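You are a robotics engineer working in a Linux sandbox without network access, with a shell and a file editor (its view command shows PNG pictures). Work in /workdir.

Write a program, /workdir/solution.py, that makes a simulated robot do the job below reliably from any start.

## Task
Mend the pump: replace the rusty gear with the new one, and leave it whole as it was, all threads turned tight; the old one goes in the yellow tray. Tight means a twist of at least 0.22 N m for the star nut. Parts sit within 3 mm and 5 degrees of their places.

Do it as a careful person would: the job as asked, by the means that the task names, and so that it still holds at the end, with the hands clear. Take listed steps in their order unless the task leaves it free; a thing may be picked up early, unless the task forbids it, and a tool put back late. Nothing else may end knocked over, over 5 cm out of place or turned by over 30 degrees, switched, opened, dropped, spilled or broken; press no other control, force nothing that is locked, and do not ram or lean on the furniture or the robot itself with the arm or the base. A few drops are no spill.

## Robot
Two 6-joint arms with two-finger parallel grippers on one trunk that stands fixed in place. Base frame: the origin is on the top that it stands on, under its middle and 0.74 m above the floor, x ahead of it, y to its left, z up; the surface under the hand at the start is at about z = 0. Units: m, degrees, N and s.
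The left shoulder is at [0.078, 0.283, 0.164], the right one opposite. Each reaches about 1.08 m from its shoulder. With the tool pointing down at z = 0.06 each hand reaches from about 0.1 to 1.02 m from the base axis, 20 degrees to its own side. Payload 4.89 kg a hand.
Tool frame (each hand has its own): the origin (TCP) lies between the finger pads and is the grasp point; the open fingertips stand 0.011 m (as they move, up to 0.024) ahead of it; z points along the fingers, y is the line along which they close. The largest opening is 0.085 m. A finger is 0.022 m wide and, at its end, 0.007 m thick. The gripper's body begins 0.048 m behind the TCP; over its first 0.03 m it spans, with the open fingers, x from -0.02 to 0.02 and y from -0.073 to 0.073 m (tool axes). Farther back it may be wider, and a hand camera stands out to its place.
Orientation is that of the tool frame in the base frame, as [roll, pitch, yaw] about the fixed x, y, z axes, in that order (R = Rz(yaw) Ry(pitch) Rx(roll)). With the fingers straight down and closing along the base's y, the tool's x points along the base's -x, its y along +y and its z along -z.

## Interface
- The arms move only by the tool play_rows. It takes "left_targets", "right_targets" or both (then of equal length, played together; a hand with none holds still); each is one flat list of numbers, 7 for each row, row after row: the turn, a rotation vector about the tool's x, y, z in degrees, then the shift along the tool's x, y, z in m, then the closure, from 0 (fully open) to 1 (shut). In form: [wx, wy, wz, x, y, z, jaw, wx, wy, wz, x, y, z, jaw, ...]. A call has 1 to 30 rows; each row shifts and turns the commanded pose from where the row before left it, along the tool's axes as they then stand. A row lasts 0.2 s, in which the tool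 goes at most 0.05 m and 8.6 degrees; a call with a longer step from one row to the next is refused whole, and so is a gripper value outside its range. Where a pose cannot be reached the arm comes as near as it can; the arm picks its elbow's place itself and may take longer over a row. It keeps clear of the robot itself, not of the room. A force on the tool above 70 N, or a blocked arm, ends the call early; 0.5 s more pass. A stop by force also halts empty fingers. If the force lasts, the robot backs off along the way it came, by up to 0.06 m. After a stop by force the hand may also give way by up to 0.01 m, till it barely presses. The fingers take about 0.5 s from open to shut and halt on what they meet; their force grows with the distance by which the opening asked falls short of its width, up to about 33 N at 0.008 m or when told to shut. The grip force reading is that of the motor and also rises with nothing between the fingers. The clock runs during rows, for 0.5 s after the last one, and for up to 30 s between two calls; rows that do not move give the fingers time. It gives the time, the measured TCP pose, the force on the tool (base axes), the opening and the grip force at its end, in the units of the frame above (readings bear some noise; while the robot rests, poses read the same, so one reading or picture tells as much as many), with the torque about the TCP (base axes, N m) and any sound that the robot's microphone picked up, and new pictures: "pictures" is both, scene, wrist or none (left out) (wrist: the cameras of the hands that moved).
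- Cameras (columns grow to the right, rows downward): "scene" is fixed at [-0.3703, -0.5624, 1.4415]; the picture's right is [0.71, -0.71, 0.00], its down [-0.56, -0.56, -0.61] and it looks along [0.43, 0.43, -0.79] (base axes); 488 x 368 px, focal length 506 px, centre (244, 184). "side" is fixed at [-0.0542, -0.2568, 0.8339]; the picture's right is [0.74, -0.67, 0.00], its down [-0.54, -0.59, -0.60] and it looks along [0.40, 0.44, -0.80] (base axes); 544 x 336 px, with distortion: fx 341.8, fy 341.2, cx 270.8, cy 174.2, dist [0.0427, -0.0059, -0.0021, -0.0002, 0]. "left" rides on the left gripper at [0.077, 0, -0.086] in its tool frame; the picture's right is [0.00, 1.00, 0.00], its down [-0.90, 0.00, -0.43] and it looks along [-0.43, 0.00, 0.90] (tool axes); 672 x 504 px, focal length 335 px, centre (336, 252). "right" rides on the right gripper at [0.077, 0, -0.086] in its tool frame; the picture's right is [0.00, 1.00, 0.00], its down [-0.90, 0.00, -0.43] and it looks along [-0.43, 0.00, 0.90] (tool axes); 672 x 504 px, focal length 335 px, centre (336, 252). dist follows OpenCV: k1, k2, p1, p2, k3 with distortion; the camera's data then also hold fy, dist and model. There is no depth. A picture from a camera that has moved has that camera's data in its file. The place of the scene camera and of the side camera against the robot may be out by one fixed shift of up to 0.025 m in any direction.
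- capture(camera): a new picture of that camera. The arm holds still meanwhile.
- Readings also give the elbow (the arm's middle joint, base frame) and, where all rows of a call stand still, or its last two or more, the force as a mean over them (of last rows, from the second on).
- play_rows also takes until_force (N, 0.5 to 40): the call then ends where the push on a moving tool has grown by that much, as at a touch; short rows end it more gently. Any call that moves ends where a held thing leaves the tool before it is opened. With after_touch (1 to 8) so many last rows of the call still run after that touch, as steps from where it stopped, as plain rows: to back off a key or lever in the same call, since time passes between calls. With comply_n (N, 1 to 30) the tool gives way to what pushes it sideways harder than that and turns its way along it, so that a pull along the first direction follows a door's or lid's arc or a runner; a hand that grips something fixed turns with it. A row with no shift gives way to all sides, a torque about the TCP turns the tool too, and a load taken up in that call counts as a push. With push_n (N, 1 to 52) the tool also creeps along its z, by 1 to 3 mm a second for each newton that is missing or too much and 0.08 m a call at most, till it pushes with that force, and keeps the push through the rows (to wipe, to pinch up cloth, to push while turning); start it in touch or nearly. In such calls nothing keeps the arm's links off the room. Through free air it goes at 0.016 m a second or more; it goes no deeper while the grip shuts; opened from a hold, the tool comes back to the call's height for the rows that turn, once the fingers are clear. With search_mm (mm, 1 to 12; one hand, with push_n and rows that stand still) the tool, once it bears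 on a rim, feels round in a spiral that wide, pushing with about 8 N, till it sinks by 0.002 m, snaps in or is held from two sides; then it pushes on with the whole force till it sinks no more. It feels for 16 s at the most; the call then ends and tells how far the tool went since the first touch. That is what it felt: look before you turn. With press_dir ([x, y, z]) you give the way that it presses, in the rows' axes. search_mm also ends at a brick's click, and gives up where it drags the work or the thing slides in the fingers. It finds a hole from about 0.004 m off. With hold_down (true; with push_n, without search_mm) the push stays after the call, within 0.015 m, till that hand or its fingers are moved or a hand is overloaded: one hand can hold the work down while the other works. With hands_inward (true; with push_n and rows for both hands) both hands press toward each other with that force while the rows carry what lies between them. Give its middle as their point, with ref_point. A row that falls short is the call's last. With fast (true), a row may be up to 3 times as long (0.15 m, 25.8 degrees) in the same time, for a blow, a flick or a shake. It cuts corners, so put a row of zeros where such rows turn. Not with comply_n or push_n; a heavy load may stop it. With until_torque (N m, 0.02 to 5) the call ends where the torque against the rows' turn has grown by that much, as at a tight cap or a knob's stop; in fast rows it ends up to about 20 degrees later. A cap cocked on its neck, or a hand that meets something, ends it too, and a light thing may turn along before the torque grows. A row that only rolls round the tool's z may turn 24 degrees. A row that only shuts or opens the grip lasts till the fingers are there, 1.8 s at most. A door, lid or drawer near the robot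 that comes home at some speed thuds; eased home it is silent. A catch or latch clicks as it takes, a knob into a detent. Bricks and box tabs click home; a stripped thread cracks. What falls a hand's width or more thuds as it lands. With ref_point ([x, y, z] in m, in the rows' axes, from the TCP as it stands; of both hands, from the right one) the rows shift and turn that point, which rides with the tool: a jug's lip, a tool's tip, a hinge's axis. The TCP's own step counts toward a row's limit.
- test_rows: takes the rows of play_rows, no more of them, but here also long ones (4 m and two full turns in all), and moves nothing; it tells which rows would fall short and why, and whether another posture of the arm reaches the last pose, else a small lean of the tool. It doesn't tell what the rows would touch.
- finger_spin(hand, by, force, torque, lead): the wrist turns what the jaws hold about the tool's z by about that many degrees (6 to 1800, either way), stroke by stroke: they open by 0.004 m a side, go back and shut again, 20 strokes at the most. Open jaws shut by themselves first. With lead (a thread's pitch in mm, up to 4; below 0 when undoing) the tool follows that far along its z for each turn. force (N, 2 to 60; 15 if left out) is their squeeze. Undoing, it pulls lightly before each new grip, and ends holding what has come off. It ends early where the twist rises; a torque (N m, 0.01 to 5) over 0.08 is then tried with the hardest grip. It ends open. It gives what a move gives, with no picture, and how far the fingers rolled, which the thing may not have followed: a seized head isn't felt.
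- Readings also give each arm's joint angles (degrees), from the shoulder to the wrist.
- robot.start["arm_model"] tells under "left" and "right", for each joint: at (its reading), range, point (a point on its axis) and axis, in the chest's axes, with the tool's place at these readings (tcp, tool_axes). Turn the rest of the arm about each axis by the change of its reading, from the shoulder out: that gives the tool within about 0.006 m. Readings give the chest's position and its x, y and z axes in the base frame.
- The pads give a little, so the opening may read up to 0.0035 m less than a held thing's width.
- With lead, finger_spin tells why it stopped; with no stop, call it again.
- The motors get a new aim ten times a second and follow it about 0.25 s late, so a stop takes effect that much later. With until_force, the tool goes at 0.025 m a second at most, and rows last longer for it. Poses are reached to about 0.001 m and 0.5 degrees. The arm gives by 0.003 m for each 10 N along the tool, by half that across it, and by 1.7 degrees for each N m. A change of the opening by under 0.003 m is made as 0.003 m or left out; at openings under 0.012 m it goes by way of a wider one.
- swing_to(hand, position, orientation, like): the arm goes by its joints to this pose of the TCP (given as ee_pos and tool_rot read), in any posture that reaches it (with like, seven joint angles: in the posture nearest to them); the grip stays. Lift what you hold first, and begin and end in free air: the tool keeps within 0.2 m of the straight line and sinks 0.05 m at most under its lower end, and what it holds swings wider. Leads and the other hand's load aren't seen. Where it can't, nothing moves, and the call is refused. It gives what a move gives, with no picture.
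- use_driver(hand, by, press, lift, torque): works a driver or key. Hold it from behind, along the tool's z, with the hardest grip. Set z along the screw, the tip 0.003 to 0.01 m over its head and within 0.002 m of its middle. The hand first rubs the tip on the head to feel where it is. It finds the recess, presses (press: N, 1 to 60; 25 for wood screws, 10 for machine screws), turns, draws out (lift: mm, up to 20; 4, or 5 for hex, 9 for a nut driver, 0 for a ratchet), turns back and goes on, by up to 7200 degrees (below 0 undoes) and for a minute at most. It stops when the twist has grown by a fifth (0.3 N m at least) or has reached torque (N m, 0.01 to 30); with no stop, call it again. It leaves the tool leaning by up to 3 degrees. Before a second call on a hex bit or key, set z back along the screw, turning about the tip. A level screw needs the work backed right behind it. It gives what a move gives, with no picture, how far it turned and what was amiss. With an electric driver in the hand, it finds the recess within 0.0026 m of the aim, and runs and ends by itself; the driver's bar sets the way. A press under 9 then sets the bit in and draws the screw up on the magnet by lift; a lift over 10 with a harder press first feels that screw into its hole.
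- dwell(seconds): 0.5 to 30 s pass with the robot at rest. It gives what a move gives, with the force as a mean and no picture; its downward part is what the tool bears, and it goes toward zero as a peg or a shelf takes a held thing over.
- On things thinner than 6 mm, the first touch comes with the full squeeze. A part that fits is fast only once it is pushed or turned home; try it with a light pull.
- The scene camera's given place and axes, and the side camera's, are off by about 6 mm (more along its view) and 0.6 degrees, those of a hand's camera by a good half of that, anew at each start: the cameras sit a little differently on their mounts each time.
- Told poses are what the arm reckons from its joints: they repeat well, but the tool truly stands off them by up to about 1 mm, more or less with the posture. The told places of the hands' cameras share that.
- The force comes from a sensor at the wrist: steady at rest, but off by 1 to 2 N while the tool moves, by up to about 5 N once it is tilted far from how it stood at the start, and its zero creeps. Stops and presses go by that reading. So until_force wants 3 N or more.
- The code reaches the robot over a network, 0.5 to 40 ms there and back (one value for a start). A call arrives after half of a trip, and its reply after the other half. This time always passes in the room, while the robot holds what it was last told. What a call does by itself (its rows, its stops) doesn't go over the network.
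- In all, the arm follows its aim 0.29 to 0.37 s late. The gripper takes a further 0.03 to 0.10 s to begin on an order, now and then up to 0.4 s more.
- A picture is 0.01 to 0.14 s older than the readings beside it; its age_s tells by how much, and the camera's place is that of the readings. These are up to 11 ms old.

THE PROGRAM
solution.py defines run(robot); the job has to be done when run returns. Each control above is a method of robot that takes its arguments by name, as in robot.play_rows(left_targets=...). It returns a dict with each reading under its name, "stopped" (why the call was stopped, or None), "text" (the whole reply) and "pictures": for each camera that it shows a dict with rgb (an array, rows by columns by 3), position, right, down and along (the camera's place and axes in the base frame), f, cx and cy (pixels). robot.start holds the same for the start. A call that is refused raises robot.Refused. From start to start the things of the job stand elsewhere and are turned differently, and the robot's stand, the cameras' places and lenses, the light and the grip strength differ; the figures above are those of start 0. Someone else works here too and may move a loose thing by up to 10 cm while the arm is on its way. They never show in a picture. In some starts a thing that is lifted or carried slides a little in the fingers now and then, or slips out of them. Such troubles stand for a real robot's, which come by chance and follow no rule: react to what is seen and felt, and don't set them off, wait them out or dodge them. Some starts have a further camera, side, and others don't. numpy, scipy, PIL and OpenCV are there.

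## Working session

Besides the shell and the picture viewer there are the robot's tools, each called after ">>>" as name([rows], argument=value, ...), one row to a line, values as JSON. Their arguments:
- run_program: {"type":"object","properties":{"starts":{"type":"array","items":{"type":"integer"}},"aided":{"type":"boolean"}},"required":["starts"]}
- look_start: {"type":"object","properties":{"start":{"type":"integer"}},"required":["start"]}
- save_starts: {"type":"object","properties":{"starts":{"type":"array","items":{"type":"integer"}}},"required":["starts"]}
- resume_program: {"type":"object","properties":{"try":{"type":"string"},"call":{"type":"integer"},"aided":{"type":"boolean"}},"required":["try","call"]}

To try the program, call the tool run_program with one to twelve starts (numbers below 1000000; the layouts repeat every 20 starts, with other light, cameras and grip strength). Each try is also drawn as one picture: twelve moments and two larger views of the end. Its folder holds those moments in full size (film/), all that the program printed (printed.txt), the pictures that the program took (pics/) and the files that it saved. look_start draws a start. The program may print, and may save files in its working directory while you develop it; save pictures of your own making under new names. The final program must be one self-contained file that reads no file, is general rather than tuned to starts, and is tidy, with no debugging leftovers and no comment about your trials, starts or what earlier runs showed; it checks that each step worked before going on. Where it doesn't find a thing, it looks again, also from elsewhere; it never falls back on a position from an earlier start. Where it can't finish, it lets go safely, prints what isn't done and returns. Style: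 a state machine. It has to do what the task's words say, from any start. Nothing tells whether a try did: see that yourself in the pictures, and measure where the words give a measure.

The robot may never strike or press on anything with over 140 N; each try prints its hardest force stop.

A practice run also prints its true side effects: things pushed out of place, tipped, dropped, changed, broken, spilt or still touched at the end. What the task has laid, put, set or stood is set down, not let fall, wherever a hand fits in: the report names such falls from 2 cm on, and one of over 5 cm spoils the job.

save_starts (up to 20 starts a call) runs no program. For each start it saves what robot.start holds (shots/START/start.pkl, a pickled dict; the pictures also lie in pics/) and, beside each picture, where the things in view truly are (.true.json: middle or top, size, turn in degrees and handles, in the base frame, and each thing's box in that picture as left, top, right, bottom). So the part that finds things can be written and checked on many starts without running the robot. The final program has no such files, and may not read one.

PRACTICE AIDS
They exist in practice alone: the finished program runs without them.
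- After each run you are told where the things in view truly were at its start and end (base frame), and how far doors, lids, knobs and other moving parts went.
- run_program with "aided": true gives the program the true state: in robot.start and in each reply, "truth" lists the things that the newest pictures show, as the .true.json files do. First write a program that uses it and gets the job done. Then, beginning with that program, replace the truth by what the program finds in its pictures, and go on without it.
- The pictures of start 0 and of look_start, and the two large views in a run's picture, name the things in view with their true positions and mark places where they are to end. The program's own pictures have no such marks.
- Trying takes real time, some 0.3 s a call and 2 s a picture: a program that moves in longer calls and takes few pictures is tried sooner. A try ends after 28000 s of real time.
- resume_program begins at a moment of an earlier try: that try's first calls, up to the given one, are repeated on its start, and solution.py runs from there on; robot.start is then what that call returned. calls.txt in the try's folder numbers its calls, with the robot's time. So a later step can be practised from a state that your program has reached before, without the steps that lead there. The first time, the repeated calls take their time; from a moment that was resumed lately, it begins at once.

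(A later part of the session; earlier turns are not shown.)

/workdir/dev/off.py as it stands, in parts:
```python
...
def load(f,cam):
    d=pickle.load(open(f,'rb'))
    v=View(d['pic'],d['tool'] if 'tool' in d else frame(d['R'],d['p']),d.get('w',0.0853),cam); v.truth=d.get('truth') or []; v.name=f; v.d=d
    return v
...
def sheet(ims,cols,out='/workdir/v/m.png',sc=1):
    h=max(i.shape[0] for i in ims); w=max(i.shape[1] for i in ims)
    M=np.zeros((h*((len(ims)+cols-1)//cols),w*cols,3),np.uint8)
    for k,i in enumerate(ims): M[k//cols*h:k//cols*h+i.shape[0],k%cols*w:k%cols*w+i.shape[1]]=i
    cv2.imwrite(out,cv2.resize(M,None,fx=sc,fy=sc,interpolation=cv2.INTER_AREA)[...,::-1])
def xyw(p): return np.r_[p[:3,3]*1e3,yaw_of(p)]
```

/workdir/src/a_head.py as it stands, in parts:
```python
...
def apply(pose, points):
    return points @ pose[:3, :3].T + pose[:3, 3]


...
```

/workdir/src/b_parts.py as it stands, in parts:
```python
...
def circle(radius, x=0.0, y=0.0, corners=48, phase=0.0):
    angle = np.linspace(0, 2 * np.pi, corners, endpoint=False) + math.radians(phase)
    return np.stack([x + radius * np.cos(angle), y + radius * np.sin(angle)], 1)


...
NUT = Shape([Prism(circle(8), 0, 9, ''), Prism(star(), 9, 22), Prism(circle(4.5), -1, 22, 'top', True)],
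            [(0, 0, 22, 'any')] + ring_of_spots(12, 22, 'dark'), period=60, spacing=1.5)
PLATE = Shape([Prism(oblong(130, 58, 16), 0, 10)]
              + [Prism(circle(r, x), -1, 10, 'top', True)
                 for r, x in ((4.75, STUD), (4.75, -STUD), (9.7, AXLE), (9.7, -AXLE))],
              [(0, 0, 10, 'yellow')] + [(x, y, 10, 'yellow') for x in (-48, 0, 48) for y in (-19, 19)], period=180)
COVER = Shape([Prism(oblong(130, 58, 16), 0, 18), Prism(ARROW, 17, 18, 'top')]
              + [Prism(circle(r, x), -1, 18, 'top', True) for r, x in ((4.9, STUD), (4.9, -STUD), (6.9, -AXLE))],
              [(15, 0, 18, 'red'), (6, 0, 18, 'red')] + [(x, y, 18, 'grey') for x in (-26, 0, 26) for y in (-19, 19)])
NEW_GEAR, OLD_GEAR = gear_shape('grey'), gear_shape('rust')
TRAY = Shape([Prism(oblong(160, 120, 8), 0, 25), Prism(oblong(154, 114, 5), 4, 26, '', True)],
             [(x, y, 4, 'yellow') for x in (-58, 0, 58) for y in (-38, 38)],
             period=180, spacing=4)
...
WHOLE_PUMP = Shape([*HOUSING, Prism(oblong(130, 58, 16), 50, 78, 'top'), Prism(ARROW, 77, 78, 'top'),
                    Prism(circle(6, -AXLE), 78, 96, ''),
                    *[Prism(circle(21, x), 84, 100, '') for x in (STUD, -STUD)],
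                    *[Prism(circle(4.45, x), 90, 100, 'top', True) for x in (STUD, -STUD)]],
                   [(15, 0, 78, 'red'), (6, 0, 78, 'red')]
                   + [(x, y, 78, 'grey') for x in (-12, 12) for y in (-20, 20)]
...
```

```bash
cd /workdir && for s in 16 19 12 8; do echo "##### $s"; awk '/^== (run_down|tighten)/{p=1} /^== (find|inspect|recover|reach)/{if(p)print; p=0} p' runs/016_start$s/log.txt | grep -v "play 1 \|^    play [0-9]* *\[.*w 6" | sed 's/  */ /g' | cut -c1-170 | awk '/^== run_down/{buf=""; n=0; rd=1; print; next} /^== tighten/{if(rd){for(i=(n>3?n-3:0);i<n;i++)print b[i]}; rd=0} rd{b[n++]=$0; next} {print}' | head -70; done
```

```text
##### 16
== run_down ('tighten', 'front star nut') clock 458 real 756 cpu 44 call 282
 play 10 [ 194.2 99. 114. -150. 0.3] e [-0.5 0.2 -0.5] F [-0.2 0.3 0. ] Mz 0.01 w 59.6 
 play 2 [ 194.3 98.7 114.3 -150.2 0.1] e [-0.5 0. -0.4] F [-0.2 0.4 0.1] Mz 0.01 w 35.6 
 play 8 {'until_torque': 0.08} [194.3 99.1 114.1 149.8 0.1] e [0. 0. 0.] F [0. 0.5 0.2] Mz -0.03 w 35.6 row 5 (right hand): the torque grew by the amount asked; the com 
== tighten ('tighten', 'front star nut') clock 501 real 816 cpu 44 call 300
 play 5 [ 194.9 98.2 114.9 -149.8 0.1] e [ 0.1 -0.2 0.1] F [0. 0.5 0. ] Mz 0.01 w 59.2 
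 play 2 [ 194.8 98.7 115.2 -150.4 0.1] e [0. 0. 0.5] F [0.3 0. 0.2] Mz 0.04 w 35.6 
 play 3 [ 194.8 98.7 115.2 -153.2 0.1] e [0. 0. 0.5] F [-0.1 0.5 -0.2] Mz 0.03 w 35.6 
 play 3 [ 194.8 98.7 115.2 -156.1 0.1] e [0. 0. 0.5] F [0. 0.4 0.2] Mz 0.04 w 35.6 
 play 3 [ 194.8 98.7 115.2 -159.1 0.1] e [0. 0. 0.5] F [-0.2 0.3 0.1] Mz 0.02 w 35.6 
 play 3 [ 194.8 98.7 115.2 -162.1 0.1] e [0. 0. 0.5] F [0. 0.3 0.1] Mz 0.03 w 35.6 
 play 3 [ 194.7 98.7 115.2 -165. 0.1] e [-0.1 0. 0.5] F [ 0.1 0.7 -0.1] Mz 0.03 w 35.6 
 play 3 [ 194.7 98.8 115.2 -168.1 0.1] e [-0.1 0.1 0.5] F [0.1 0.7 0.2] Mz 0.02 w 35.6 
 play 3 [ 194.7 98.8 115.2 -171.2 0.1] e [-0.1 0.1 0.5] F [ 0.1 0.3 -0.2] Mz 0.04 w 35.6 
 play 3 [ 194.7 98.8 115.2 -174.4 0.1] e [-0.1 0.1 0.5] F [0. 0.3 0.2] Mz 0.04 w 35.6 
 play 3 [ 194.7 98.8 115.2 -177.1 0.1] e [-0.1 0.1 0.5] F [0.2 0.7 0.2] Mz 0.02 w 35.6 
 play 3 [194.7 98.8 115.2 179.7 0.1] e [-0.1 0.1 0.5] F [ 0.1 0.4 -0.1] Mz 0.03 w 35.6 
 play 3 [194.7 98.8 115.2 177. 0.1] e [-0.1 0.1 0.5] F [ 0.2 0.3 -0.3] Mz 0.04 w 35.6 
 play 3 [194.7 98.8 115.2 173.8 0.1] e [-0.1 0.1 0.5] F [-0.3 0.2 0. ] Mz 0.01 w 35.6 
 play 3 [194.7 98.8 115.2 170.7 0.1] e [-0.1 0.1 0.5] F [0. 0.3 0.1] Mz 0.03 w 35.6 
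 play 3 [194.7 98.9 115.2 167.9 0.1] e [-0.1 0.2 0.5] F [-0.2 0.3 -0.1] Mz 0.04 w 35.6 
 play 3 [194.7 98.9 115.2 164.9 0.1] e [-0.1 0.2 0.5] F [-0.1 0.6 0.1] Mz 0.02 w 35.6 
 play 3 [194.7 98.9 115.1 161.8 0.1] e [-0.1 0.2 0.4] F [0. 0.8 0.1] Mz 0.02 w 35.6 
 play 3 [194.7 98.9 115.1 158.8 0.1] e [-0.1 0.2 0.4] F [0. 0.2 0.2] Mz 0.04 w 35.6 
 play 3 [194.7 98.9 115.1 155.8 0.1] e [-0.1 0.2 0.4] F [-0.1 0.6 0.2] Mz 0.02 w 35.6 
 play 3 [194.7 98.9 115.1 152.6 0.1] e [-0.1 0.2 0.4] F [0. 0.1 0. ] Mz 0.03 w 35.6 
 play 3 [194.7 98.9 115.1 149.8 0.1] e [-0.1 0.2 0.4] F [0. 0.3 0.1] Mz 0.05 w 35.6 
 play 3 [194.8 98.9 115.1 146.7 0.1] e [0. 0.2 0.4] F [-0.1 0.3 0.2] Mz 0.03 w 35.6 
 play 3 [194.8 99. 115.1 143.8 0.1] e [0. 0.3 0.4] F [-0.2 0.4 -0.2] Mz 0.03 w 35.6 
 play 3 [194.8 99. 115.1 141. 0.1] e [0. 0.3 0.4] F [-0.1 0.4 -0.1] Mz 0.03 w 35.6 
 play 3 [194.8 99. 115.1 137.6 0.1] e [0. 0.3 0.4] F [0. 0.1 0. ] Mz 0.03 w 35.6 
 play 3 [194.8 99. 115.1 134.9 0.1] e [0. 0.3 0.4] F [0. 0.2 0. ] Mz 0.01 w 35.6 
 play 2 [194.9 99.3 133.8 134.9 0.1] e [0.1 0.3 0.1] F [-0.1 0.2 -0.2] Mz -0.02 w 59.2 
!! Setback the front star nut is not tight yet [194.9 99.3 133.8 44.9 179.9]
== recover ('tighten', 'front star nut') clock 537 real 866 cpu 44 call 329
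== run_down ('tighten', 'front star nut') clock 548 real 880 cpu 45 call 337
 play 10 [ 195.3 98.5 110.6 -165.3 0.1] e [ 0.4 -0.2 -0.4] F [ 0. 0.1 -0.2] Mz 0.01 w 59.2 
 play 2 [ 194.5 98.7 112.4 -165.5 0. ] e [-0.3 0. 1. ] F [-0.2 0. 2.7] Mz 0.01 w 35.6 
 play 23 {'until_torque': 0.08} [194.6 99.2 112.2 146.8 0. ] e [0. 0. 0.] F [0.1 0.8 0.5] Mz -0.09 w 35.6 row 8 (right hand): the torque grew by the amount asked; the com
== tighten ('tighten', 'front star nut') clock 610 real 1017 cpu 45 call 355
 play 3 [194.5 99.1 111. 146.8 0. ] e [-0.1 0.2 -0.2] F [0.3 0.2 0.1] Mz 0.00 w 59.2 
 play 2 [194.8 98.9 112.3 146.8 0. ] e [0. 0.2 0.9] F [-0.6 -0.2 2.6] Mz 0.00 w 35.6 
 play 3 [194.8 98.9 112.3 144.2 0. ] e [0. 0.2 0.9] F [-0.5 0.2 2.3] Mz 0.10 w 35.6 
 play 3 [194.8 98.9 112.3 141.4 0. ] e [0. 0.2 0.9] F [-0.3 -0.2 2.7] Mz 0.12 w 35.6 
 play 3 [194.8 98.9 112.3 138.4 0. ] e [0. 0.2 0.9] F [-0.2 -0.4 2.9] Mz 0.16 w 35.6 
 play 3 [194.8 98.9 112.3 135.4 0. ] e [0. 0.2 0.9] F [ 0. -0.2 2.9] Mz 0.20 w 35.6 
 play 3 [194.8 98.9 112.3 132.6 0. ] e [0. 0.2 0.9] F [0. 0. 2.8] Mz 0.25 w 35.6 
 play 3 [194.8 98.9 112.2 129.6 0. ] e [0. 0.2 0.8] F [1.4 0.8 1.9] Mz 0.23 w 35.6 
 play 3 [194.9 98.9 112.2 126.4 0.1] e [0.1 0.2 0.8] F [-0.1 0.5 3.4] Mz 0.40 w 35.6 
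 play 3 [194.9 98.9 112.2 123.6 0.2] e [0.1 0.2 0.8] F [1. 1.1 1.1] Mz 0.46 w 35.6 
 play 2 [194.9 98.5 133.8 123.1 0.2] e [ 0. -0.1 0.1] F [0.2 0.3 0.1] Mz -0.01 w 59.6 
 look 51 [194.9 98.5 133.8 123.1 0.2] w 59.6
 see_in_pump front star nut True [194.8 98.7 77.7 -56.1 0. ] 0.83 true [0.195, 0.099, 0.089] -116.0 0
== find ('fit', 'rear star nut') clock 625 real 1053 cpu 46 call 368
== run_down ('tighten', 'rear star nut') clock 671 real 1125 cpu 49 call 403
 play 10 [ 194.5 200.7 116.2 -150.7 0.2] e [-0.3 0. -0.5] F [0.3 0.3 0.2] Mz 0.00 w 59.2 
 play 2 [ 194.9 200.6 117.5 -150.6 0.3] e [ 0. -0.1 0.3] F [0.1 0.1 0.3] Mz 0.01 w 35.6 
 play 23 {'until_torque': 0.08} [195.2 201.3 116.9 29.4 0.3] e [0. 0. 0.] F [ 0.2 0.7 -0.2] Mz 0.01 w 35.6 row 23 (right hand): the torque grew by the amount asked; the c
== tighten ('tighten', 'rear star nut') clock 770 real 1313 cpu 49 call 436
 play 10 [ 194.8 200.9 117.3 -150.3 0.3] e [-0. 0.1 0.1] F [0. 0.3 0.1] Mz 0.01 w 59.6 
 play 2 [ 194.5 200.7 117.6 -150.5 0.2] e [-0.4 0. 0.4] F [-0.5 1. 1.2] Mz 0.00 w 35.6 
 play 3 [ 194.5 200.8 117.6 -153.5 0.2] e [-0.4 0.1 0.4] F [-0.3 0.4 2.8] Mz 0.08 w 35.6 
 play 3 [ 194.5 200.8 117.6 -156.4 0.2] e [-0.4 0.1 0.4] F [-0.4 0.5 2.7] Mz 0.09 w 35.6 
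 play 3 [ 194.5 200.8 117.6 -159.5 0.2] e [-0.4 0.1 0.4] F [-0.2 -0.2 2.9] Mz 0.15 w 35.6 
 play 3 [ 194.5 200.8 117.5 -162.2 0.2] e [-0.4 0.1 0.3] F [-0.1 0.3 2.7] Mz 0.18 w 35.6 
 play 3 [ 194.5 200.8 117.5 -165.3 0.2] e [-0.4 0.1 0.3] F [0. 0.5 2.2] Mz 0.26 w 35.6 
 play 3 [ 194.5 200.8 117.5 -168.2 0.2] e [-0.4 0.1 0.3] F [-0.6 2.4 3.3] Mz 0.32 w 35.6 
 play 3 [ 194.4 200.8 117.5 -171.2 0.3] e [-0.5 0.1 0.3] F [-1.2 2.9 3.3] Mz 0.29 w 35.6 
 play 3 [ 194.4 200.8 117.5 -173.8 0.4] e [-0.5 0.1 0.3] F [-1.9 1.5 3.9] Mz 0.39 w 35.6 
 play 3 [ 194.4 200.8 117.4 -177. 0.4] e [-0.5 0.1 0.2] F [-0.3 -0.7 1. ] Mz 0.42 w 35.6 
##### 19
== run_down ('tighten', 'front star nut') clock 510 real 867 cpu 42 call 312
 play 10 [ 245.6 49.3 116.1 -150. 0.1] e [ 0.5 0.3 -0.3] F [ 0.2 -0.5 -0.6] Mz -0.01 w 59.2 
 play 2 [ 245.8 49.2 116.3 -150.2 0. ] e [ 0.8 0.3 -0.2] F [ 0.6 -1.9 0.5] Mz 0.00 w 35.5 
 play 8 {'until_torque': 0.08} [245. 48.1 115.9 82.2 0. ] e [0. 0. 0.] F [-0.3 -1.1 0.1] Mz -0.01 w 35.5 row 8 (right hand): the torque grew by the amount asked; the com 
== tighten ('tighten', 'front star nut') clock 539 real 909 cpu 42 call 324
 play 7 [ 245.3 49.5 116.5 -157.2 0.1] e [ 0.2 0.3 -0. ] F [ 0.1 -0.8 -0.5] Mz 0.00 w 59.2 
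 play 2 [ 244.8 49.1 116.7 -157.4 0.1] e [-0.2 0.2 0.2] F [-0.3 -0.5 -0.6] Mz 0.00 w 35.5 
 play 3 [ 244.8 49.1 116.7 -160.6 0.1] e [-0.2 0.2 0.2] F [-0.1 -0.6 0.2] Mz 0.05 w 35.5 
 play 3 [ 244.8 49.1 116.7 -163.4 0.1] e [-0.2 0.2 0.2] F [-0.1 -0.4 -0.4] Mz 0.03 w 35.5 
 play 3 [ 244.8 49.1 116.7 -166.6 0.1] e [-0.2 0.2 0.2] F [ 0. -0.8 -0.5] Mz 0.03 w 35.5 
 play 3 [ 244.8 49.1 116.6 -169.4 0.1] e [-0.2 0.2 0.1] F [-0.1 -0.9 -0.1] Mz 0.04 w 35.5 
 play 3 [ 244.8 49.1 116.6 -172.7 0.1] e [-0.2 0.2 0.1] F [-0.4 -0.3 -0.7] Mz 0.03 w 35.5 
 play 3 [ 244.8 49.1 116.6 -175.5 0.1] e [-0.2 0.2 0.1] F [ 0. -0.3 0.1] Mz 0.03 w 35.5 
 play 3 [ 244.8 49.1 116.6 -178.6 0.1] e [-0.2 0.2 0.1] F [-0.2 -0.7 -0.5] Mz 0.04 w 35.5 
 play 3 [244.8 49.1 116.6 178.5 0.1] e [-0.2 0.2 0.1] F [-0.1 -0.9 -0.2] Mz 0.02 w 35.5 
 play 3 [244.8 49.2 116.6 175.3 0.1] e [-0.2 0.3 0.1] F [ 0.2 -0.6 -0.5] Mz 0.02 w 35.5 
 play 3 [244.8 49.2 116.6 172.5 0.1] e [-0.2 0.3 0.1] F [ 0. -0.6 -0.5] Mz 0.03 w 35.5 
 play 3 [244.8 49.2 116.6 169.4 0.1] e [-0.2 0.3 0.1] F [-0.6 -0.2 -0.2] Mz 0.03 w 35.5 
 play 3 [244.8 49.2 116.6 166.6 0.1] e [-0.2 0.3 0.1] F [ 0.3 -1. 0. ] Mz 0.02 w 35.5 
 play 3 [244.8 49.2 116.6 163.4 0.1] e [-0.2 0.3 0.1] F [-0.3 -0.7 0.1] Mz 0.03 w 35.5 
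 play 3 [244.8 49.2 116.5 160.5 0.1] e [-0.2 0.3 -0. ] F [-0.4 -1.1 0.3] Mz 0.03 w 35.5 
 play 3 [244.8 49.2 116.5 157.5 0.1] e [-0.2 0.3 -0. ] F [-0.1 -0.7 0. ] Mz 0.03 w 35.5 
 play 3 [244.8 49.2 116.5 154.7 0.1] e [-0.2 0.3 -0. ] F [ 0.2 -0.8 0. ] Mz 0.04 w 35.5 
 play 3 [244.8 49.2 116.5 151.5 0.1] e [-0.2 0.3 -0. ] F [ 0. -0.7 -0.2] Mz 0.03 w 35.5 
 play 3 [244.8 49.2 116.5 148.7 0.1] e [-0.2 0.3 -0. ] F [ 0.3 -0.6 -0.5] Mz 0.02 w 35.5 
 play 3 [244.8 49.2 116.5 145.5 0.1] e [-0.2 0.3 -0. ] F [ 0.3 -1.2 -0.2] Mz 0.03 w 35.5 
 play 3 [244.8 49.2 116.5 142.6 0.1] e [-0.2 0.3 -0. ] F [-0.1 -0.7 -0.4] Mz 0.03 w 35.5 
 play 3 [244.8 49.2 116.5 139.4 0.1] e [-0.2 0.3 -0. ] F [ 0.1 -0.5 -0.4] Mz 0.02 w 35.5 
 play 3 [244.8 49.3 116.5 136.6 0.1] e [-0.2 0.4 -0. ] F [ 0.2 -0.8 -0.6] Mz 0.03 w 35.5 
 play 3 [244.8 49.3 116.4 133.4 0.1] e [-0.2 0.4 -0.1] F [ 0.2 -0.3 -0.3] Mz 0.03 w 35.5 
 play 3 [244.9 49.3 116.4 130.6 0.1] e [-0.1 0.4 -0.1] F [-0.2 -0.5 0.1] Mz 0.03 w 35.5 
 play 3 [244.9 49.3 116.4 127.4 0.1] e [-0.1 0.4 -0.1] F [ 0.1 -0.9 -0.2] Mz 0.03 w 35.5 
 play 2 [244.9 49.1 133.4 127.4 0.1] e [-0. 0.1 -0.1] F [-0.1 -0.5 -0.7] Mz 0.00 w 59.2 
!! Setback the front star nut is not tight yet [ 244.9 49.1 133.4 -142.6 179.9]
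== recover ('tighten', 'front star nut') clock 576 real 964 cpu 42 call 353
== run_down ('tighten', 'front star nut') clock 588 real 978 cpu 43 call 361
 play 10 [ 244.8 49. 113.9 -172.8 0.1] e [-0.1 0.1 0.1] F [-0.2 -0.5 -0.6] Mz 0.01 w 59.2 
 play 2 [ 244.8 48.9 113. -172.9 0.1] e [-0.2 -0. 0.8] F [-0.5 -1.4 2.6] Mz 0.00 w 35.5 
 play 23 {'until_torque': 0.08} [245.1 49. 112.5 26.4 0. ] e [0. 0. 0.] F [ 0.1 -0.6 -0.1] Mz -0.08 w 35.5 row 22 (right hand): the torque grew by the amount asked; the c
== tighten ('tighten', 'front star nut') clock 663 real 1143 cpu 43 call 382
 play 8 [245.2 49. 112.1 146.9 0.2] e [ 0.1 0. -0. ] F [ 0. -0.7 -0.2] Mz 0.01 w 59.2 
 play 2 [245.1 48.8 112.3 146.7 0.2] e [ 0.1 -0.1 0.1] F [-0.7 -1.3 0.4] Mz 0.00 w 35.5 
 play 3 [245.1 48.8 112.3 143.7 0.2] e [ 0.1 -0.1 0.1] F [ 0. -0.7 0. ] Mz 0.10 w 35.5 
 play 3 [245.1 48.8 112.3 140.8 0.2] e [ 0.1 -0.1 0.1] F [ 0.2 -0.5 -0.3] Mz 0.11 w 35.5 
 play 3 [245.1 48.8 112.3 137.8 0.2] e [ 0.1 -0.1 0.1] F [ 0. -0.6 -0.3] Mz 0.17 w 35.5 
 play 3 [245.1 48.8 112.3 135.1 0.2] e [ 0.1 -0.1 0.1] F [-1. -0.7 0.1] Mz 0.15 w 35.5 
 play 3 [245.1 48.8 112.3 132.2 0.2] e [ 0.1 -0.1 0.1] F [-3. -1.9 1.6] Mz 0.30 w 35.5 
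 play 3 [245.1 48.8 112.2 129. 0.2] e [ 0.1 -0.1 0. ] F [ 2.1 0.3 -0.2] Mz 0.15 w 35.5 
 play 3 [245.1 48.8 112.2 126.3 0.2] e [ 0.1 -0.1 0. ] F [ 0.9 -1.4 -0.3] Mz 0.21 w 35.5 
 play 3 [245.1 48.8 112.2 123.3 0.1] e [ 0.1 -0.1 0. ] F [ 0.9 -1.2 -0.6] Mz 0.26 w 35.5 
 play 3 [245.1 48.8 112.1 120.2 0.1] e [ 0.1 -0.1 -0.1] F [ 2.3 1.3 -0.1] Mz 0.30 w 35.5 
 play 3 [245.2 48.7 112.1 117.4 0.1] e [ 0.2 -0.2 -0.1] F [-1.2 -1.6 1.7] Mz 0.62 w 35.5 
 play 2 [245.1 48.5 133.5 116.3 0.1] e [ 0.1 -0.2 -0.1] F [-0.1 -0.6 -0.7] Mz -0.01 w 59.7 
 look 55 [245.1 48.5 133.5 116.3 0.1] w 59.7
 see_in_pump front star nut True [245. 48.9 78.5 -62. 0. ] 0.75 true [0.245, 0.049, 0.089] 58.0 0
== find ('fit', 'rear star nut') clock 682 real 1188 cpu 45 call 397
== run_down ('tighten', 'rear star nut') clock 720 real 1249 cpu 47 call 424
 play 10 [244.9 150.8 116.5 150.3 0.2] e [-0. -0.1 -0.5] F [ 0.1 -0.8 -0.8] Mz 0.01 w 59.2 
 play 2 [245. 150.9 116.8 150.2 0.1] e [ 0.1 -0. -0.4] F [ 0.4 -0.2 0.4] Mz -0.01 w 35.5 
 play 8 {'until_torque': 0.08} [245. 150.9 116.5 54.6 0.1] e [0. 0. 0.] F [-0.1 -1.2 -0.9] Mz 0.01 w 35.5 row 6 (right hand): the torque grew by the amount asked; the com
== tighten ('tighten', 'rear star nut') clock 772 real 1322 cpu 47 call 445
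 play 5 [244.9 150.7 117.5 115.6 0.2] e [-0. -0.1 0.2] F [-0.1 -1. -0.5] Mz -0.01 w 59.2 
 play 2 [244.9 150.8 117.7 115.1 0.2] e [-0. -0.1 0.5] F [ 0.5 -0.5 -0.1] Mz 0.01 w 35.5 
 play 3 [244.9 150.8 117.7 112.3 0.2] e [-0. -0.1 0.5] F [-0.1 -0.7 1.9] Mz 0.04 w 35.5 
 play 3 [244.9 150.8 117.7 109.1 0.2] e [-0. -0.1 0.5] F [-0.2 -1.2 1.8] Mz 0.03 w 35.5 
 play 3 [244.9 150.8 117.7 106.2 0.2] e [-0. -0.1 0.5] F [ 0. -0.9 1.8] Mz 0.04 w 35.5 
 play 3 [244.9 150.8 117.7 103.1 0.2] e [-0. -0.1 0.5] F [-0.2 -0.7 2. ] Mz 0.03 w 35.5 
 play 3 [244.9 150.8 117.6 100. 0.2] e [-0. -0.1 0.4] F [ 0. -0.7 2.2] Mz 0.04 w 35.5 
 play 3 [244.9 150.8 117.6 97.3 0.2] e [-0. -0.1 0.4] F [-0.3 -1. 2. ] Mz 0.04 w 35.5 
 play 3 [244.9 150.8 117.6 94.2 0.2] e [-0. -0.1 0.4] F [-0.6 -1. 2.4] Mz 0.03 w 35.5 
##### 12
== run_down ('tighten', 'front star nut') clock 501 real 832 cpu 44 call 288
 play 10 [ 195. 98.7 111.3 -150. 0. ] e [ 0.2 -0.1 0.1] F [ 0.9 0. -0.4] Mz -0.01 w 59.7 
 play 2 [ 195. 98.8 111.6 -150. 0. ] e [ 0.3 -0.1 0.5] F [0.6 0.2 2.6] Mz -0.02 w 35.7 
 play 23 {'until_torque': 0.08} [ 195. 98.8 111.6 -152.9 0. ] e [0. 0. 0.] F [0.2 0.5 0.5] Mz -0.11 w 35.7 row 2 (right hand): the torque grew by the amount asked; the co
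== tighten ('tighten', 'front star nut') clock 609 real 1031 cpu 44 call 324
 play 3 [ 195. 98.8 111.6 -151.9 0. ] e [ 0.1 -0. 0.3] F [ 0.2 0.8 -0.1] Mz -0.02 w 59.1 
 play 2 [ 195.1 98.8 111.1 -152.2 0. ] e [ 0.4 -0.1 0. ] F [1.5 0.9 0.8] Mz -0.05 w 35.7 
 play 3 [ 195.1 98.8 111.1 -155.2 0. ] e [ 0.4 -0.1 0. ] F [-0.1 0.9 0.3] Mz 0.09 w 35.7 
 play 3 [ 195.1 98.8 111.1 -158.1 0. ] e [ 0.4 -0.1 0. ] F [0.4 0.6 1.3] Mz 0.11 w 35.7 
 play 3 [ 195.1 98.8 111.1 -160.9 0. ] e [ 0.4 -0.1 0. ] F [ 0.8 0.6 -0.4] Mz 0.13 w 35.7 
 play 3 [ 195.1 98.8 111.1 -163.9 0. ] e [ 0.4 -0.1 0. ] F [ 3.4 -1. -0.5] Mz 0.19 w 35.7 
 play 3 [ 195.1 98.8 111.1 -167. 0.1] e [ 0.4 -0.1 0. ] F [ 3.4 -1.4 0.1] Mz 0.20 w 35.7 
 play 3 [ 195. 98.8 111.1 -169.7 0.2] e [ 0.3 -0.1 0. ] F [ 2.5 0.5 -0.3] Mz 0.14 w 35.7 
 play 3 [ 195.1 98.8 111.1 -172.7 0.1] e [ 0.4 -0.1 0. ] F [-1.3 -2.4 3.3] Mz 0.30 w 35.7 
 play 3 [ 195. 99. 110.8 -175.4 0.2] e [ 0.3 0.1 -0.3] F [ 0.4 1.8 -0.1] Mz 0.34 w 35.7 
 play 3 [ 195. 99. 110.8 -178.2 0.2] e [ 0.3 0.1 -0.3] F [0.3 0.6 0.7] Mz 0.36 w 35.7 
 play 3 [194.9 99.1 110.7 178.7 0.3] e [ 0.2 0.2 -0.4] F [-1.1 -3.3 3.8] Mz 0.45 w 35.7 
 play 2 [194. 99.1 133.2 177.7 0. ] e [-0.4 0.1 -0.2] F [0.9 1. 0.6] Mz -0.03 w 59.7 
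 look 50 [194. 99.1 133.2 177.7 0. ] w 59.7
 see_in_pump front star nut True [194.7 98.9 77.4 -60.3 0. ] 0.85 true [0.195, 0.099, 0.089] -120.0 0
== find ('fit', 'rear star nut') clock 628 real 1074 cpu 45 call 339
== run_down ('tighten', 'rear star nut') clock 670 real 1139 cpu 47 call 366
 play 10 [ 194.9 201.3 118.5 -150.6 0.1] e [0.3 0.3 0.1] F [0.9 0.5 1. ] Mz -0.03 w 59.7 
 play 2 [ 195.1 200.9 117.8 -150.5 0.1] e [0.5 0. 0.6] F [0.5 0.7 2.9] Mz -0.01 w 35.7 
 play 23 {'until_torque': 0.08} [ 195.1 200.9 117.8 -151.9 0.1] e [0. 0. 0.] F [0.9 1.9 0.9] Mz -0.12 w 35.7 row 2 (right hand): the torque grew by the amount asked; the 
== tighten ('tighten', 'rear star nut') clock 774 real 1333 cpu 48 call 402
 play 3 [ 195.1 200.9 117.8 -151.3 0.1] e [0.3 0. 0.3] F [0.9 1. 0.4] Mz -0.04 w 59.1 
 play 2 [ 194.8 200.8 117.9 -151.8 0. ] e [ 0.2 -0.1 0.7] F [ 0.8 -1.6 3.4] Mz -0.01 w 35.7 
 play 3 [ 194.8 200.8 117.8 -154.6 0. ] e [ 0.2 -0.1 0.6] F [0.9 1.1 2.4] Mz 0.06 w 35.7 
 play 3 [ 194.8 200.8 117.8 -157.5 0. ] e [ 0.2 -0.1 0.6] F [0.4 0.7 2.7] Mz 0.11 w 35.7 
 play 3 [ 194.8 200.8 117.8 -160.5 0. ] e [ 0.2 -0.1 0.6] F [0.1 0. 2.3] Mz 0.13 w 35.7 
 play 3 [ 194.8 200.8 117.8 -163.4 0. ] e [ 0.2 -0.1 0.6] F [0.3 0.6 3.2] Mz 0.18 w 35.7 
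 play 3 [ 194.8 200.8 117.8 -166.2 0. ] e [ 0.2 -0.1 0.6] F [ 1.2 -0.3 3.2] Mz 0.23 w 35.7 
 play 3 [ 194.8 200.8 117.8 -169.3 0.1] e [ 0.2 -0.1 0.6] F [2.1 0.9 2.6] Mz 0.30 w 35.7 
 play 3 [ 194.8 200.8 117.8 -172.2 0.1] e [ 0.2 -0.1 0.6] F [1.3 2.7 0.9] Mz 0.41 w 35.7 
 play 3 [ 194.8 200.9 117.7 -175.1 0.2] e [0.2 0. 0.5] F [0.8 3. 0.9] Mz 0.42 w 35.7 
 play 2 [ 194.6 201. 132.7 -175.6 0.2] e [ 0. 0.1 -0.5] F [0.5 1. 0.2] Mz -0.04 w 59.1 
 look 57 [ 194.6 201. 132.7 -175.6 0.2] w 59.1
 see_in_pump rear star nut True [194.6 200.9 77.4 -54.5 0. ] 0.79 true [0.195, 0.201, 0.089] -55.0 0
== inspect [] clock 789 real 1371 cpu 48 call 415
##### 8
== run_down ('tighten', 'front star nut') clock 498 real 817 cpu 41 call 288
 play 10 [295.2 99. 111.6 89.8 0.1] e [-0.2 -0.2 0.1] F [-0.3 -1.1 0.3] Mz 0.00 w 59.6 
 play 2 [295.2 99.2 112.1 89.8 0.1] e [-0.2 -0. 0.6] F [ 0. -1.3 1.3] Mz 0.01 w 35.6 
 play 23 {'until_torque': 0.08} [295.2 99.2 112.1 87.3 0.1] e [0. 0. 0.] F [ 0. -0.7 0.2] Mz -0.07 w 35.6 row 2 (right hand): the torque grew by the amount asked; the com
== tighten ('tighten', 'front star nut') clock 604 real 1013 cpu 42 call 324
 play 3 [295.2 99.2 112. 87.4 0.1] e [-0.1 -0. 0.3] F [ 0.2 -0.9 0.1] Mz 0.01 w 59.6 
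 play 2 [295.3 99.3 111.3 87.4 0.1] e [-0.1 0.1 -0.2] F [-0.1 -0.6 0.5] Mz 0.01 w 35.6 
 play 3 [295.3 99.3 111.3 84.8 0.1] e [-0.1 0.1 -0.2] F [-0.1 -1.1 0.1] Mz 0.11 w 35.6 
 play 3 [295.3 99.3 111.3 81.8 0.1] e [-0.1 0.1 -0.2] F [-0.1 -1. 0.3] Mz 0.11 w 35.6 
 play 3 [295.3 99.3 111.3 78.9 0.1] e [-0.1 0.1 -0.2] F [ 0.1 -1.2 0.3] Mz 0.17 w 35.6 
 play 3 [295.3 99.3 111.3 76. 0.1] e [-0.1 0.1 -0.2] F [-0.1 -0.9 0.1] Mz 0.21 w 35.6 
 play 3 [295.3 99.3 111.2 72.8 0.1] e [-0.1 0.1 -0.3] F [ 0.2 -2.9 1.4] Mz 0.04 w 35.6 
 play 3 [295.3 99.3 111.2 70.2 0.1] e [-0.1 0.1 -0.3] F [-0.9 0.7 0. ] Mz 0.38 w 35.6 
 play 3 [295.3 99.3 111.1 67.1 0.1] e [-0.1 0.1 -0.4] F [0.2 1.3 0.5] Mz 0.46 w 35.6 
 play 2 [295.1 98.8 133.7 66.5 0.1] e [-0.2 -0.3 0.1] F [-0.2 -1.3 -0.2] Mz 0.00 w 59.6 
 look 50 [295.1 98.8 133.7 66.5 0.1] w 59.6
 see_in_pump front star nut True [295.4 99.2 77.8 -52.5 0. ] 0.83 true [0.295, 0.099, 0.089] -112.0 0
== find ('fit', 'rear star nut') clock 619 real 1045 cpu 42 call 336
== run_down ('tighten', 'rear star nut') clock 658 real 1105 cpu 44 call 363
 play 10 [ 295.6 201.5 117.5 -150.2 0.1] e [0. 0.2 0.2] F [-0.4 -0.7 1. ] Mz 0.01 w 59.6 
 play 2 [ 295.9 201.2 117.8 -150.4 0.1] e [ 0.4 -0. 0.6] F [ 0.2 -2.1 1.2] Mz 0.01 w 35.6 
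 play 23 {'until_torque': 0.08} [ 295.9 201.2 117.7 -154.8 0.1] e [0. 0. 0.] F [-0.3 -0.9 0.8] Mz -0.11 w 35.6 row 3 (right hand): the torque grew by the amount asked; th
== tighten ('tighten', 'rear star nut') clock 759 real 1295 cpu 45 call 399
 play 3 [ 295.9 201.2 117.7 -154.1 0.1] e [ 0.2 -0. 0.3] F [-0.4 -0.8 0.8] Mz -0.01 w 59.2 
 play 2 [ 295.9 201.2 117.4 -154.5 0.1] e [ 0.4 -0. 0.2] F [-0.2 -0.9 1. ] Mz 0.00 w 35.6 
 play 3 [ 295.9 201.2 117.4 -157.3 0.1] e [ 0.4 -0. 0.2] F [ 0.1 -0.8 0.6] Mz 0.10 w 35.6 
 play 3 [ 295.9 201.2 117.4 -160.2 0.1] e [ 0.4 -0. 0.2] F [ 0.2 -1. 1. ] Mz 0.17 w 35.6 
 play 3 [ 295.9 201.1 117.4 -163.2 0.1] e [ 0.4 -0.1 0.2] F [ 0.2 -1. 0.6] Mz 0.20 w 35.6 
 play 3 [ 295.9 201.1 117.4 -165.9 0.1] e [ 0.4 -0.1 0.2] F [ 1.4 -1.1 0.7] Mz 0.19 w 35.6 
 play 3 [ 295.9 201.1 117.4 -169. 0.1] e [ 0.4 -0.1 0.2] F [0.9 0.8 0.2] Mz 0.20 w 35.6 
 play 3 [ 295.9 201.1 117.4 -172.1 0.1] e [ 0.4 -0.1 0.2] F [ 0.5 -0.2 0.5] Mz 0.30 w 35.6 
 play 3 [ 295.9 201.1 117.3 -174.9 0.1] e [ 0.4 -0.1 0.1] F [ 0.2 -1.1 0.3] Mz 0.41 w 35.6 
 play 3 [ 295.9 201.1 117.3 -177.8 0.1] e [ 0.4 -0.1 0.1] F [1.7 1.2 0.4] Mz 0.51 w 35.6 
 play 2 [ 295.2 201.6 133. -178.3 0.1] e [-0.2 0.2 -0.3] F [-0.3 -0.7 0.3] Mz 0.00 w 59.2 
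 look 57 [ 295.2 201.6 133. -178.3 0.1] w 59.2
 see_in_pump rear star nut True [295.5 201.2 77.8 -57.1 0. ] 0.75 true [0.295, 0.201, 0.089] 63.0 0
== inspect [] clock 775 real 1333 cpu 45 call 412
```

```bash
cd /workdir && ls shots | tr '\n' ' '; python3 - <<'E'
import json,glob,pickle,numpy as np
for s in sorted(int(d.split('/')[1]) for d in glob.glob('shots/*')):
    T={}
    for f in glob.glob(f'shots/{s}/**/*.true.json',recursive=True):
        j=json.load(open(f))
        for t in (j if isinstance(j,list) else j.get('things',[])):
            if 'centre' in t: T.setdefault(t['name'],t)
    st=pickle.load(open(f'shots/{s}/start.pkl','rb'))
    b=np.array(st['arm_model']['right']['point'][0][:2])
    o=[]
    for n,t in T.items():
        if 'tray' in n or 'new' in n or 'cover' in n:
            c=np.array(t['centre'][:2]); o.append('%s (%.2f,%.2f) y%s d%.2f'%(n[:10],*c,t.get('yaw'),np.linalg.norm(c-b)))
    print(s,b.round(2),' | '.join(sorted(o)))
E
cat dev/x_reach.py
```

```text
0 1 10 11 12 13 14 16 17 18 19 2 3 4 5 6 7 8 9 0 [ 0.06 -0.42] new gear (0.13,0.13) y-24.0 d0.56 | pump cover (0.24,0.10) y-90.0 d0.55 | worn parts (0.27,-0.15) y163.0 d0.34
1 [ 0.06 -0.42] new gear (0.17,-0.06) y48.0 d0.37 | pump cover (0.14,0.15) y-90.0 d0.58
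2 [ 0.06 -0.42] new gear (0.05,0.13) y25.0 d0.55 | pump cover (0.20,0.15) y-90.0 d0.59
3 [ 0.06 -0.42] new gear (0.06,0.12) y-6.0 d0.54 | pump cover (0.20,0.15) y-90.0 d0.59 | worn parts (0.21,-0.21) y-90.0 d0.26
4 [ 0.06 -0.42] new gear (0.37,0.07) y-41.0 d0.58 | pump cover (0.24,0.10) y-90.0 d0.55 | worn parts (0.30,-0.13) y-82.0 d0.38
5 [ 0.06 -0.42] new gear (0.32,0.17) y-46.0 d0.65 | pump cover (0.24,0.10) y-90.0 d0.55 | worn parts (0.24,-0.09) y-53.0 d0.38
6 [ 0.06 -0.42] new gear (0.42,0.12) y-130.0 d0.65 | pump cover (0.29,0.10) y-90.0 d0.57 | worn parts (0.33,-0.13) y-32.0 d0.39
7 [ 0.06 -0.42] new gear (0.24,0.12) y-62.0 d0.57 | pump cover (0.14,0.10) y-90.0 d0.53
8 [ 0.06 -0.42] new gear (0.16,0.06) y-17.0 d0.49 | pump cover (0.29,0.15) y-90.0 d0.62 | worn parts (0.32,-0.21) y-90.0 d0.33
9 [ 0.06 -0.42] new gear (0.26,0.29) y-74.0 d0.74 | pump cover (0.20,0.15) y-90.0 d0.59 | worn parts (0.21,-0.21) y-90.0 d0.26
10 [ 0.06 -0.42] new gear (0.25,-0.14) y-119.0 d0.34 | pump cover (0.20,0.05) y-90.0 d0.49 | worn parts (0.21,-0.31) y-90.0 d0.19
11 [ 0.06 -0.42] new gear (0.27,0.01) y-179.0 d0.47 | pump cover (0.20,0.15) y-90.0 d0.59
12 [ 0.06 -0.42] new gear (0.27,0.13) y-124.0 d0.59 | pump cover (0.20,0.15) y-90.0 d0.59
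13 [ 0.06 -0.42] new gear (0.14,0.04) y105.0 d0.46 | pump cover (0.24,0.10) y-90.0 d0.55 | worn parts (0.27,-0.26) y-90.0 d0.26
14 [ 0.06 -0.42] new gear (0.09,-0.04) y167.0 d0.38 | pump cover (0.24,0.10) y-90.0 d0.55 | worn parts (0.28,-0.16) y76.0 d0.34
16 [ 0.06 -0.42] new gear (0.27,-0.01) y123.0 d0.45 | pump cover (0.20,0.15) y-90.0 d0.59
17 [ 0.06 -0.42] new gear (-0.01,-0.10) y-178.0 d0.33 | pump cover (0.14,0.15) y-90.0 d0.58
18 [ 0.06 -0.42] new gear (0.21,0.21) y141.0 d0.65 | pump cover (0.24,0.10) y-90.0 d0.55 | worn parts (0.27,-0.26) y-90.0 d0.26
19 [ 0.06 -0.42] new gear (0.14,0.00) y-122.0 d0.43 | pump cover (0.24,0.10) y-90.0 d0.55 | worn parts (0.27,-0.26) y-90.0 d0.26
def run(robot):
    job = Job(robot); job.make_room(); arm = job.arm
    arm.move(hand_pose(0.3,0.0,0.42,90)); arm.move(hand_pose(0.3,0.0,0.16,90))
    left = Arm(robot,'left'); left.reply = arm.reply; left.trust_reading()
    for tag in 'AB':
        if tag=='B':
            left.move(hand_pose(-0.25,0.85,0.5,130), hand_pose(-0.42,0.6,0.5,160)); log(left.reply['left_joint angles'], left.reply['left_elbow'], xyw(left.pose))
        log(tag, left.reply['left_joint angles'])
        for x in np.arange(0.4,-0.06,-0.05):
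            line=''
            for y in np.arange(0.45,-0.36,-0.05):
                if (tag=='B' and y<0.17) or (x>0.31 and -0.21<y<0.21): line+='      '; continue
                for yaw in (0,45,90,135,180):
                    r=arm.first_out_of_reach([hand_pose(max(x,0.2),y,0.16,90),hand_pose(x,y,0.16,yaw),hand_pose(x,y,0.02,yaw)])
                    line+='.' if r is None else str(r)
                line+=' '
            log('%5.2f'%x,line)
    log('      '+''.join('%-6.2f'%y for y in np.arange(0.45,-0.36,-0.05)))
Arm.first_out_of_reach=_fo
```

```bash
cd /workdir && ls runs/016_start7 | tr '\n' ' ' | cut -c1-1500; grep -n "discard" runs/016_start7/log.txt | head -3; awk '/^== discard/{p=1} p' runs/016_start7/log.txt | head -24 | cut -c1-150; cat dev/off.py | head -60
```

```text
calls.txt film film.png log.txt pics printed.txt solution.py st000_make_room.pk st003_survey.pk st015_measure_pump.pk st030_find.pk st033_reach_for_nut.pk st036_unscrew.pk st079_lift.pk st080_park.pk st088_find.pk st091_reach_for_nut.pk st094_unscrew.pk st139_lift.pk st140_park.pk st148_find.pk st151_reach.pk st153_grasp.pk st155_lift.pk st156_park.pk st164_find.pk st167_reach.pk st169_grasp.pk st171_lift.pk st172_park.pk st180_find.pk st183_reach.pk st185_grasp.pk st187_lift.pk st188_discard.pk st188_recover.pk st196_find.pk st199_reach.pk st201_grasp.pk st207_discard.pk st207_lift.pk st207_recover.pk st215_find.pk st218_reach.pk st220_grasp.pk st226_discard.pk st226_lift.pk st226_recover.pk st234_find.pk st237_reach.pk st239_grasp.pk st245_discard.pk st245_lift.pk st245_recover.pk st253_find.pk st256_reach.pk st258_grasp.pk st264_discard.pk st264_lift.pk st264_recover.pk st272_find.pk st275_reach.pk st277_grasp.pk st283_discard.pk st283_lift.pk st283_recover.pk st291_find.pk st294_reach.pk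 st296_grasp.pk st302_discard.pk st302_give_up.pk st302_lift.pk st302_recover.pk v001.pkl v002.pkl v003.pkl v004.pkl v005.pkl v006.pkl v007.pkl v008.pkl v009.pkl v010.pkl v011.pkl v012.pkl v013.pkl v014.pkl v015.pkl v016.pkl v017.pkl v018.pkl v019.pkl v020.pkl v021.pkl v022.pkl v023.pkl v024.pkl v025.pkl v026.pkl v027.pkl v028.pkl v029.pkl v030.pkl v031.pkl v032.pkl v033.pkl v034.pkl v035.pkl v036.pkl v037.pkl v038.pkl v039.pkl v040.pkl v041.pkl v042.pkl v043.pkl v044.pkl v045.pkl v046.pkl
198:== find ('discard', 'rusty gear')  clock 334 real 574 cpu 33 call 180
202:== reach ('discard', 'rusty gear')  clock 336 real 578 cpu 33 call 183
204:== grasp ('discard', 'rusty gear')  clock 338 real 580 cpu 33 call 185
== discard ('discard', 'rusty gear')  clock 346 real 591 cpu 33 call 188
!!  Setback no place for the rusty gear is in reach [144.2  82.  150.7 -90.3 179.9]
== recover ('discard', 'rusty gear')  clock 346 real 591 cpu 33 call 188
    play 2  [144.3  81.8 162.3  89.7   0.1] e [-0.4 -0.3 -0.1] F [-0.3 -0.5 -1.5] Mz -0.02 w 18.0  
    play 11  [ 160.3 -125.6  107.7   90.2    0.1] e [ 0.3 -0.6 -0.2] F [ 0.6 -0.2 -1.1] Mz 0.00 w 18.0  
  look 23 [ 160.3 -125.6  107.7   90.2    0.1] w 18.0
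    in hand 0.76 [   0.1   -0.1  -47.5 -164.6    0.1] -> [  -0.5   -0.1  -47.1 -165.2    0. ]
    play 10 {'until_force': 4} [ 159.9 -124.1   60.3   90.7    0.1] e [-0.   0.1  0.4] F [ 0.6 -0.1 -0.8] Mz -0.01 w 18.0  
    play 11 {'until_force': 4} [ 160.5 -124.3   48.4   90.8    0.2] e [ 0.6 -0.1 -0. ] F [ 1.  -0.2 -1.1] Mz -0.01 w 18.0 row 8 (right hand): the forc
    play 1  [ 160.4 -124.4   48.2   90.7    0.2] e [ 0.5 -0.2 -0.2] F [ 1.  -0.6  0.9] Mz -0.01 w 36.0  
    play 3  [ 160.1 -123.8  137.5   90.7    0.2] e [ 0.1  0.3 -0.1] F [ 0.8 -0.1 -0.1] Mz -0.02 w 36.0  
== find ('discard', 'rusty gear')  clock 358 real 611 cpu 34 call 196
    play 2  [ 160.  -125.1  169.8   90.2    0.2] e [-0.4 -0.3 -0.2] F [ 1.  -0.1 -0.4] Mz -0.01 w 36.0  
  look 24 [ 160.  -125.1  169.8   90.2    0.2] w 36.0
    shows_at rusty gear True [ 160.  -125.     0.6  -74.3    0. ] 0.67 true [0.159, -0.125, 0.02] -74.0 0
    sight rusty gear True [ 160.  -125.     0.6  -74.3    0. ] 0.67 true [0.159, -0.125, 0.02] -74.0 0
== reach ('discard', 'rusty gear')  clock 359 real 614 cpu 34 call 199
    play 6  [ 159.9 -124.9   97.7   75.7    0.3] e [-0.1  0.1  0.1] F [ 0.9 -0.3  0.4] Mz 0.00 w 42.2  
== grasp ('discard', 'rusty gear')  clock 362 real 617 cpu 35 call 201
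  look 25 [ 159.9 -124.9   97.7   75.7    0.3] w 42.2
    shows_at rusty gear True [ 160.1 -124.7    0.6  -74.4    0. ] 0.66 true [0.159, -0.125, 0.02] -74.0 0
    play 2  [ 160.1 -124.2   92.    75.8    0.3] e [ 0.   0.4 -0.4] F [ 1.2 -0.5  0. ] Mz -0.01 w 42.2  
    play 12 {'until_force': 5} [ 160.5 -124.6   48.    75.8    0.3] e [0.3 0.1 0.4] F [ 0.8 -0.2  0.3] Mz 0.00 w 42.2  
  look 26 [ 160.5 -124.6   48.    75.8    0.3] w 42.2
import sys, pickle, glob, time, os
import numpy as np, cv2
np.set_printoptions(precision=2, suppress=True, linewidth=170)
src=''.join(open(f).read() for f in sorted(glob.glob('/workdir/src/[a-y]_*.py')))
exec(compile(src,'sol','exec'))
def load(f,cam):
    d=pickle.load(open(f,'rb'))
    v=View(d['pic'],d['tool'] if 'tool' in d else frame(d['R'],d['p']),d.get('w',0.0853),cam); v.truth=d.get('truth') or []; v.name=f; v.d=d
    return v
def truth(views,name):
    for v in views:
        for t in v.truth:
            if t['name']==name: return t
def draw(view,items,mask=True,sc=1,img=None):
    im=cv2.resize(view.rgb,None,fx=sc,fy=sc,interpolation=cv2.INTER_CUBIC) if img is None else img
    if mask:
        cs,_=cv2.findContours(view.clear,cv2.RETR_LIST,cv2.CHAIN_APPROX_NONE); cv2.drawContours(im,[c*sc for c in cs],-1,(255,0,255),1)
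    for shape,pose in items:
        p=invert(view.eye)@pose; i=view.edges_of(shape,p)
        for u in view.pixels(apply(p,shape.points[i])): cv2.circle(im,tuple(np.round(((u+0.5)*sc-0.5)*16).astype(int)),10,(255,40,0) ,-1,cv2.LINE_AA,4)
    return im
def sheet(ims,cols,out='/workdir/v/m.png',sc=1):
    h=max(i.shape[0] for i in ims); w=max(i.shape[1] for i in ims)
    M=np.zeros((h*((len(ims)+cols-1)//cols),w*cols,3),np.uint8)
    for k,i in enumerate(ims): M[k//cols*h:k//cols*h+i.shape[0],k%cols*w:k%cols*w+i.shape[1]]=i
    cv2.imwrite(out,cv2.resize(M,None,fx=sc,fy=sc,interpolation=cv2.INTER_AREA)[...,::-1])
def xyw(p): return np.r_[p[:3,3]*1e3,yaw_of(p)]
```

```bash
cd /workdir && cat dev/t10.py | head -50; cat > dev/t11.py <<'E'
from off import *
ims=[]
for s in (7,10):
    f=sorted(glob.glob(f'/workdir/runs/016_start{s}/st*_discard.pk'))[0]
    d=pickle.load(open(f,'rb')); H=d['heights'].astype(float)
    im=cv2.applyColorMap((np.clip(H/0.3,0,1)*255).astype(np.uint8),cv2.COLORMAP_VIRIDIS)[...,::-1].copy()
    im=cv2.resize(im,None,fx=3,fy=3,interpolation=cv2.INTER_NEAREST)
    def px(p): return (int((p[1]+0.6)/0.005*3),int((p[0]+0.25)/0.005*3))
    shapes={'tray':TRAY,'pump':WHOLE_PUMP,'cover':COVER,'bearing plate':PLATE,'new gear':NEW_GEAR,'front star nut':NUT,'rear star nut':NUT}
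    for n,(pl,pose,_,_) in d['things'].items():
        if n in shapes:
            for p in apply(pose,shapes[n].skin): cv2.circle(im,px(p),1,(255,0,0),-1)
        if n=='tray': print(s,xyw(pose))
    cv2.circle(im,px((0.06,-0.42)),4,(255,255,255),-1)
    ims.append(im[::-1,::-1].copy())
sheet(ims,2)
E
cd dev && python3 t11.py
```

```text
exec(open('/workdir/dev/off.py').read())
class Fake:
    class Refused(Exception): pass
    def __init__(s,n): s.start=pickle.load(open('/workdir/shots/%d/start.pkl'%n,'rb'))
ims=[]
for d in sorted(glob.glob('/workdir/runs/012_*'))+sorted(glob.glob('/workdir/runs/011_*'))[:3]:
    n=int(d.split('start')[1])%20
    job=Job(Fake(n)); cam=job.camera; cam.mount,cam.bench_hue,P=pickle.load(open(d+'/cal.pk','rb'))
    O=[load(f,cam) for f in sorted(glob.glob(d+'/o?.pkl'))]; A=[load(f,cam) for f in sorted(glob.glob(d+'/a?.pkl'))]
    g=truth(O,'new gear'); t=truth(O,'worn parts tray') or truth(O,'yellow tray'); c=t.get('centre',t.get('top'))
    job.pump.pose=P; job.new_gear.pose=level(*g['centre'][:2],0,g['yaw']); job.tray.pose=level(c[0],c[1],0,t['yaw'])
    pl=job.planner; pl.room=Room(O,[job.pump,job.tray,job.new_gear])
    cl=[round(pl.clearance([hand_pose(*P[:2,3],0.18,y)],hand_points(OPEN))*1e3) for y in (210,150,30,90,-30)]
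    pl.room=R=Room(O+A,[job.pump,job.tray,job.new_gear])
    for p in job.parts[:5]: p.pose=P@p.seat
    sw=[[round(l) for l,_ in job.sweeps(-90,nut.tool_pose)] for nut in job.nuts]
    t0=time.time()
    im=cv2.applyColorMap((R.heights/0.3*215+40*(R.heights>0)).astype(np.uint8),cv2.COLORMAP_TURBO)[...,::-1].copy()
    for part in job.parts[:4]:
        part.held=invert(part.tool_pose(90))@part.pose; part.place='hand'
        part.pose=next(job.free_spots()); part.place='bench'; job.steps.pop(0)
    print(n,cl,sw,'%.1fs'%(time.time()-t0),[xyw(p.pose)[[0,1,3]].round() for p in job.parts[:4]])
    for th in pl.things:
        i=np.round((apply(th.pose,th.shape.skin)-R.CORNER)/R.CELL).astype(int); im[i[:,0],i[:,1]]=255
    im=cv2.resize(im[20:170,30:210][::-1,::-1],None,fx=1.7,fy=1.7,interpolation=cv2.INTER_NEAREST); cv2.putText(im,d[-7:],(5,15),0,0.5,(255,255,255)); ims.append(im)
sheet(ims,4)
7 [ 167.41 -260.11    0.6    90.02]
10 [ 215.68 -309.92    0.     90.14]
```

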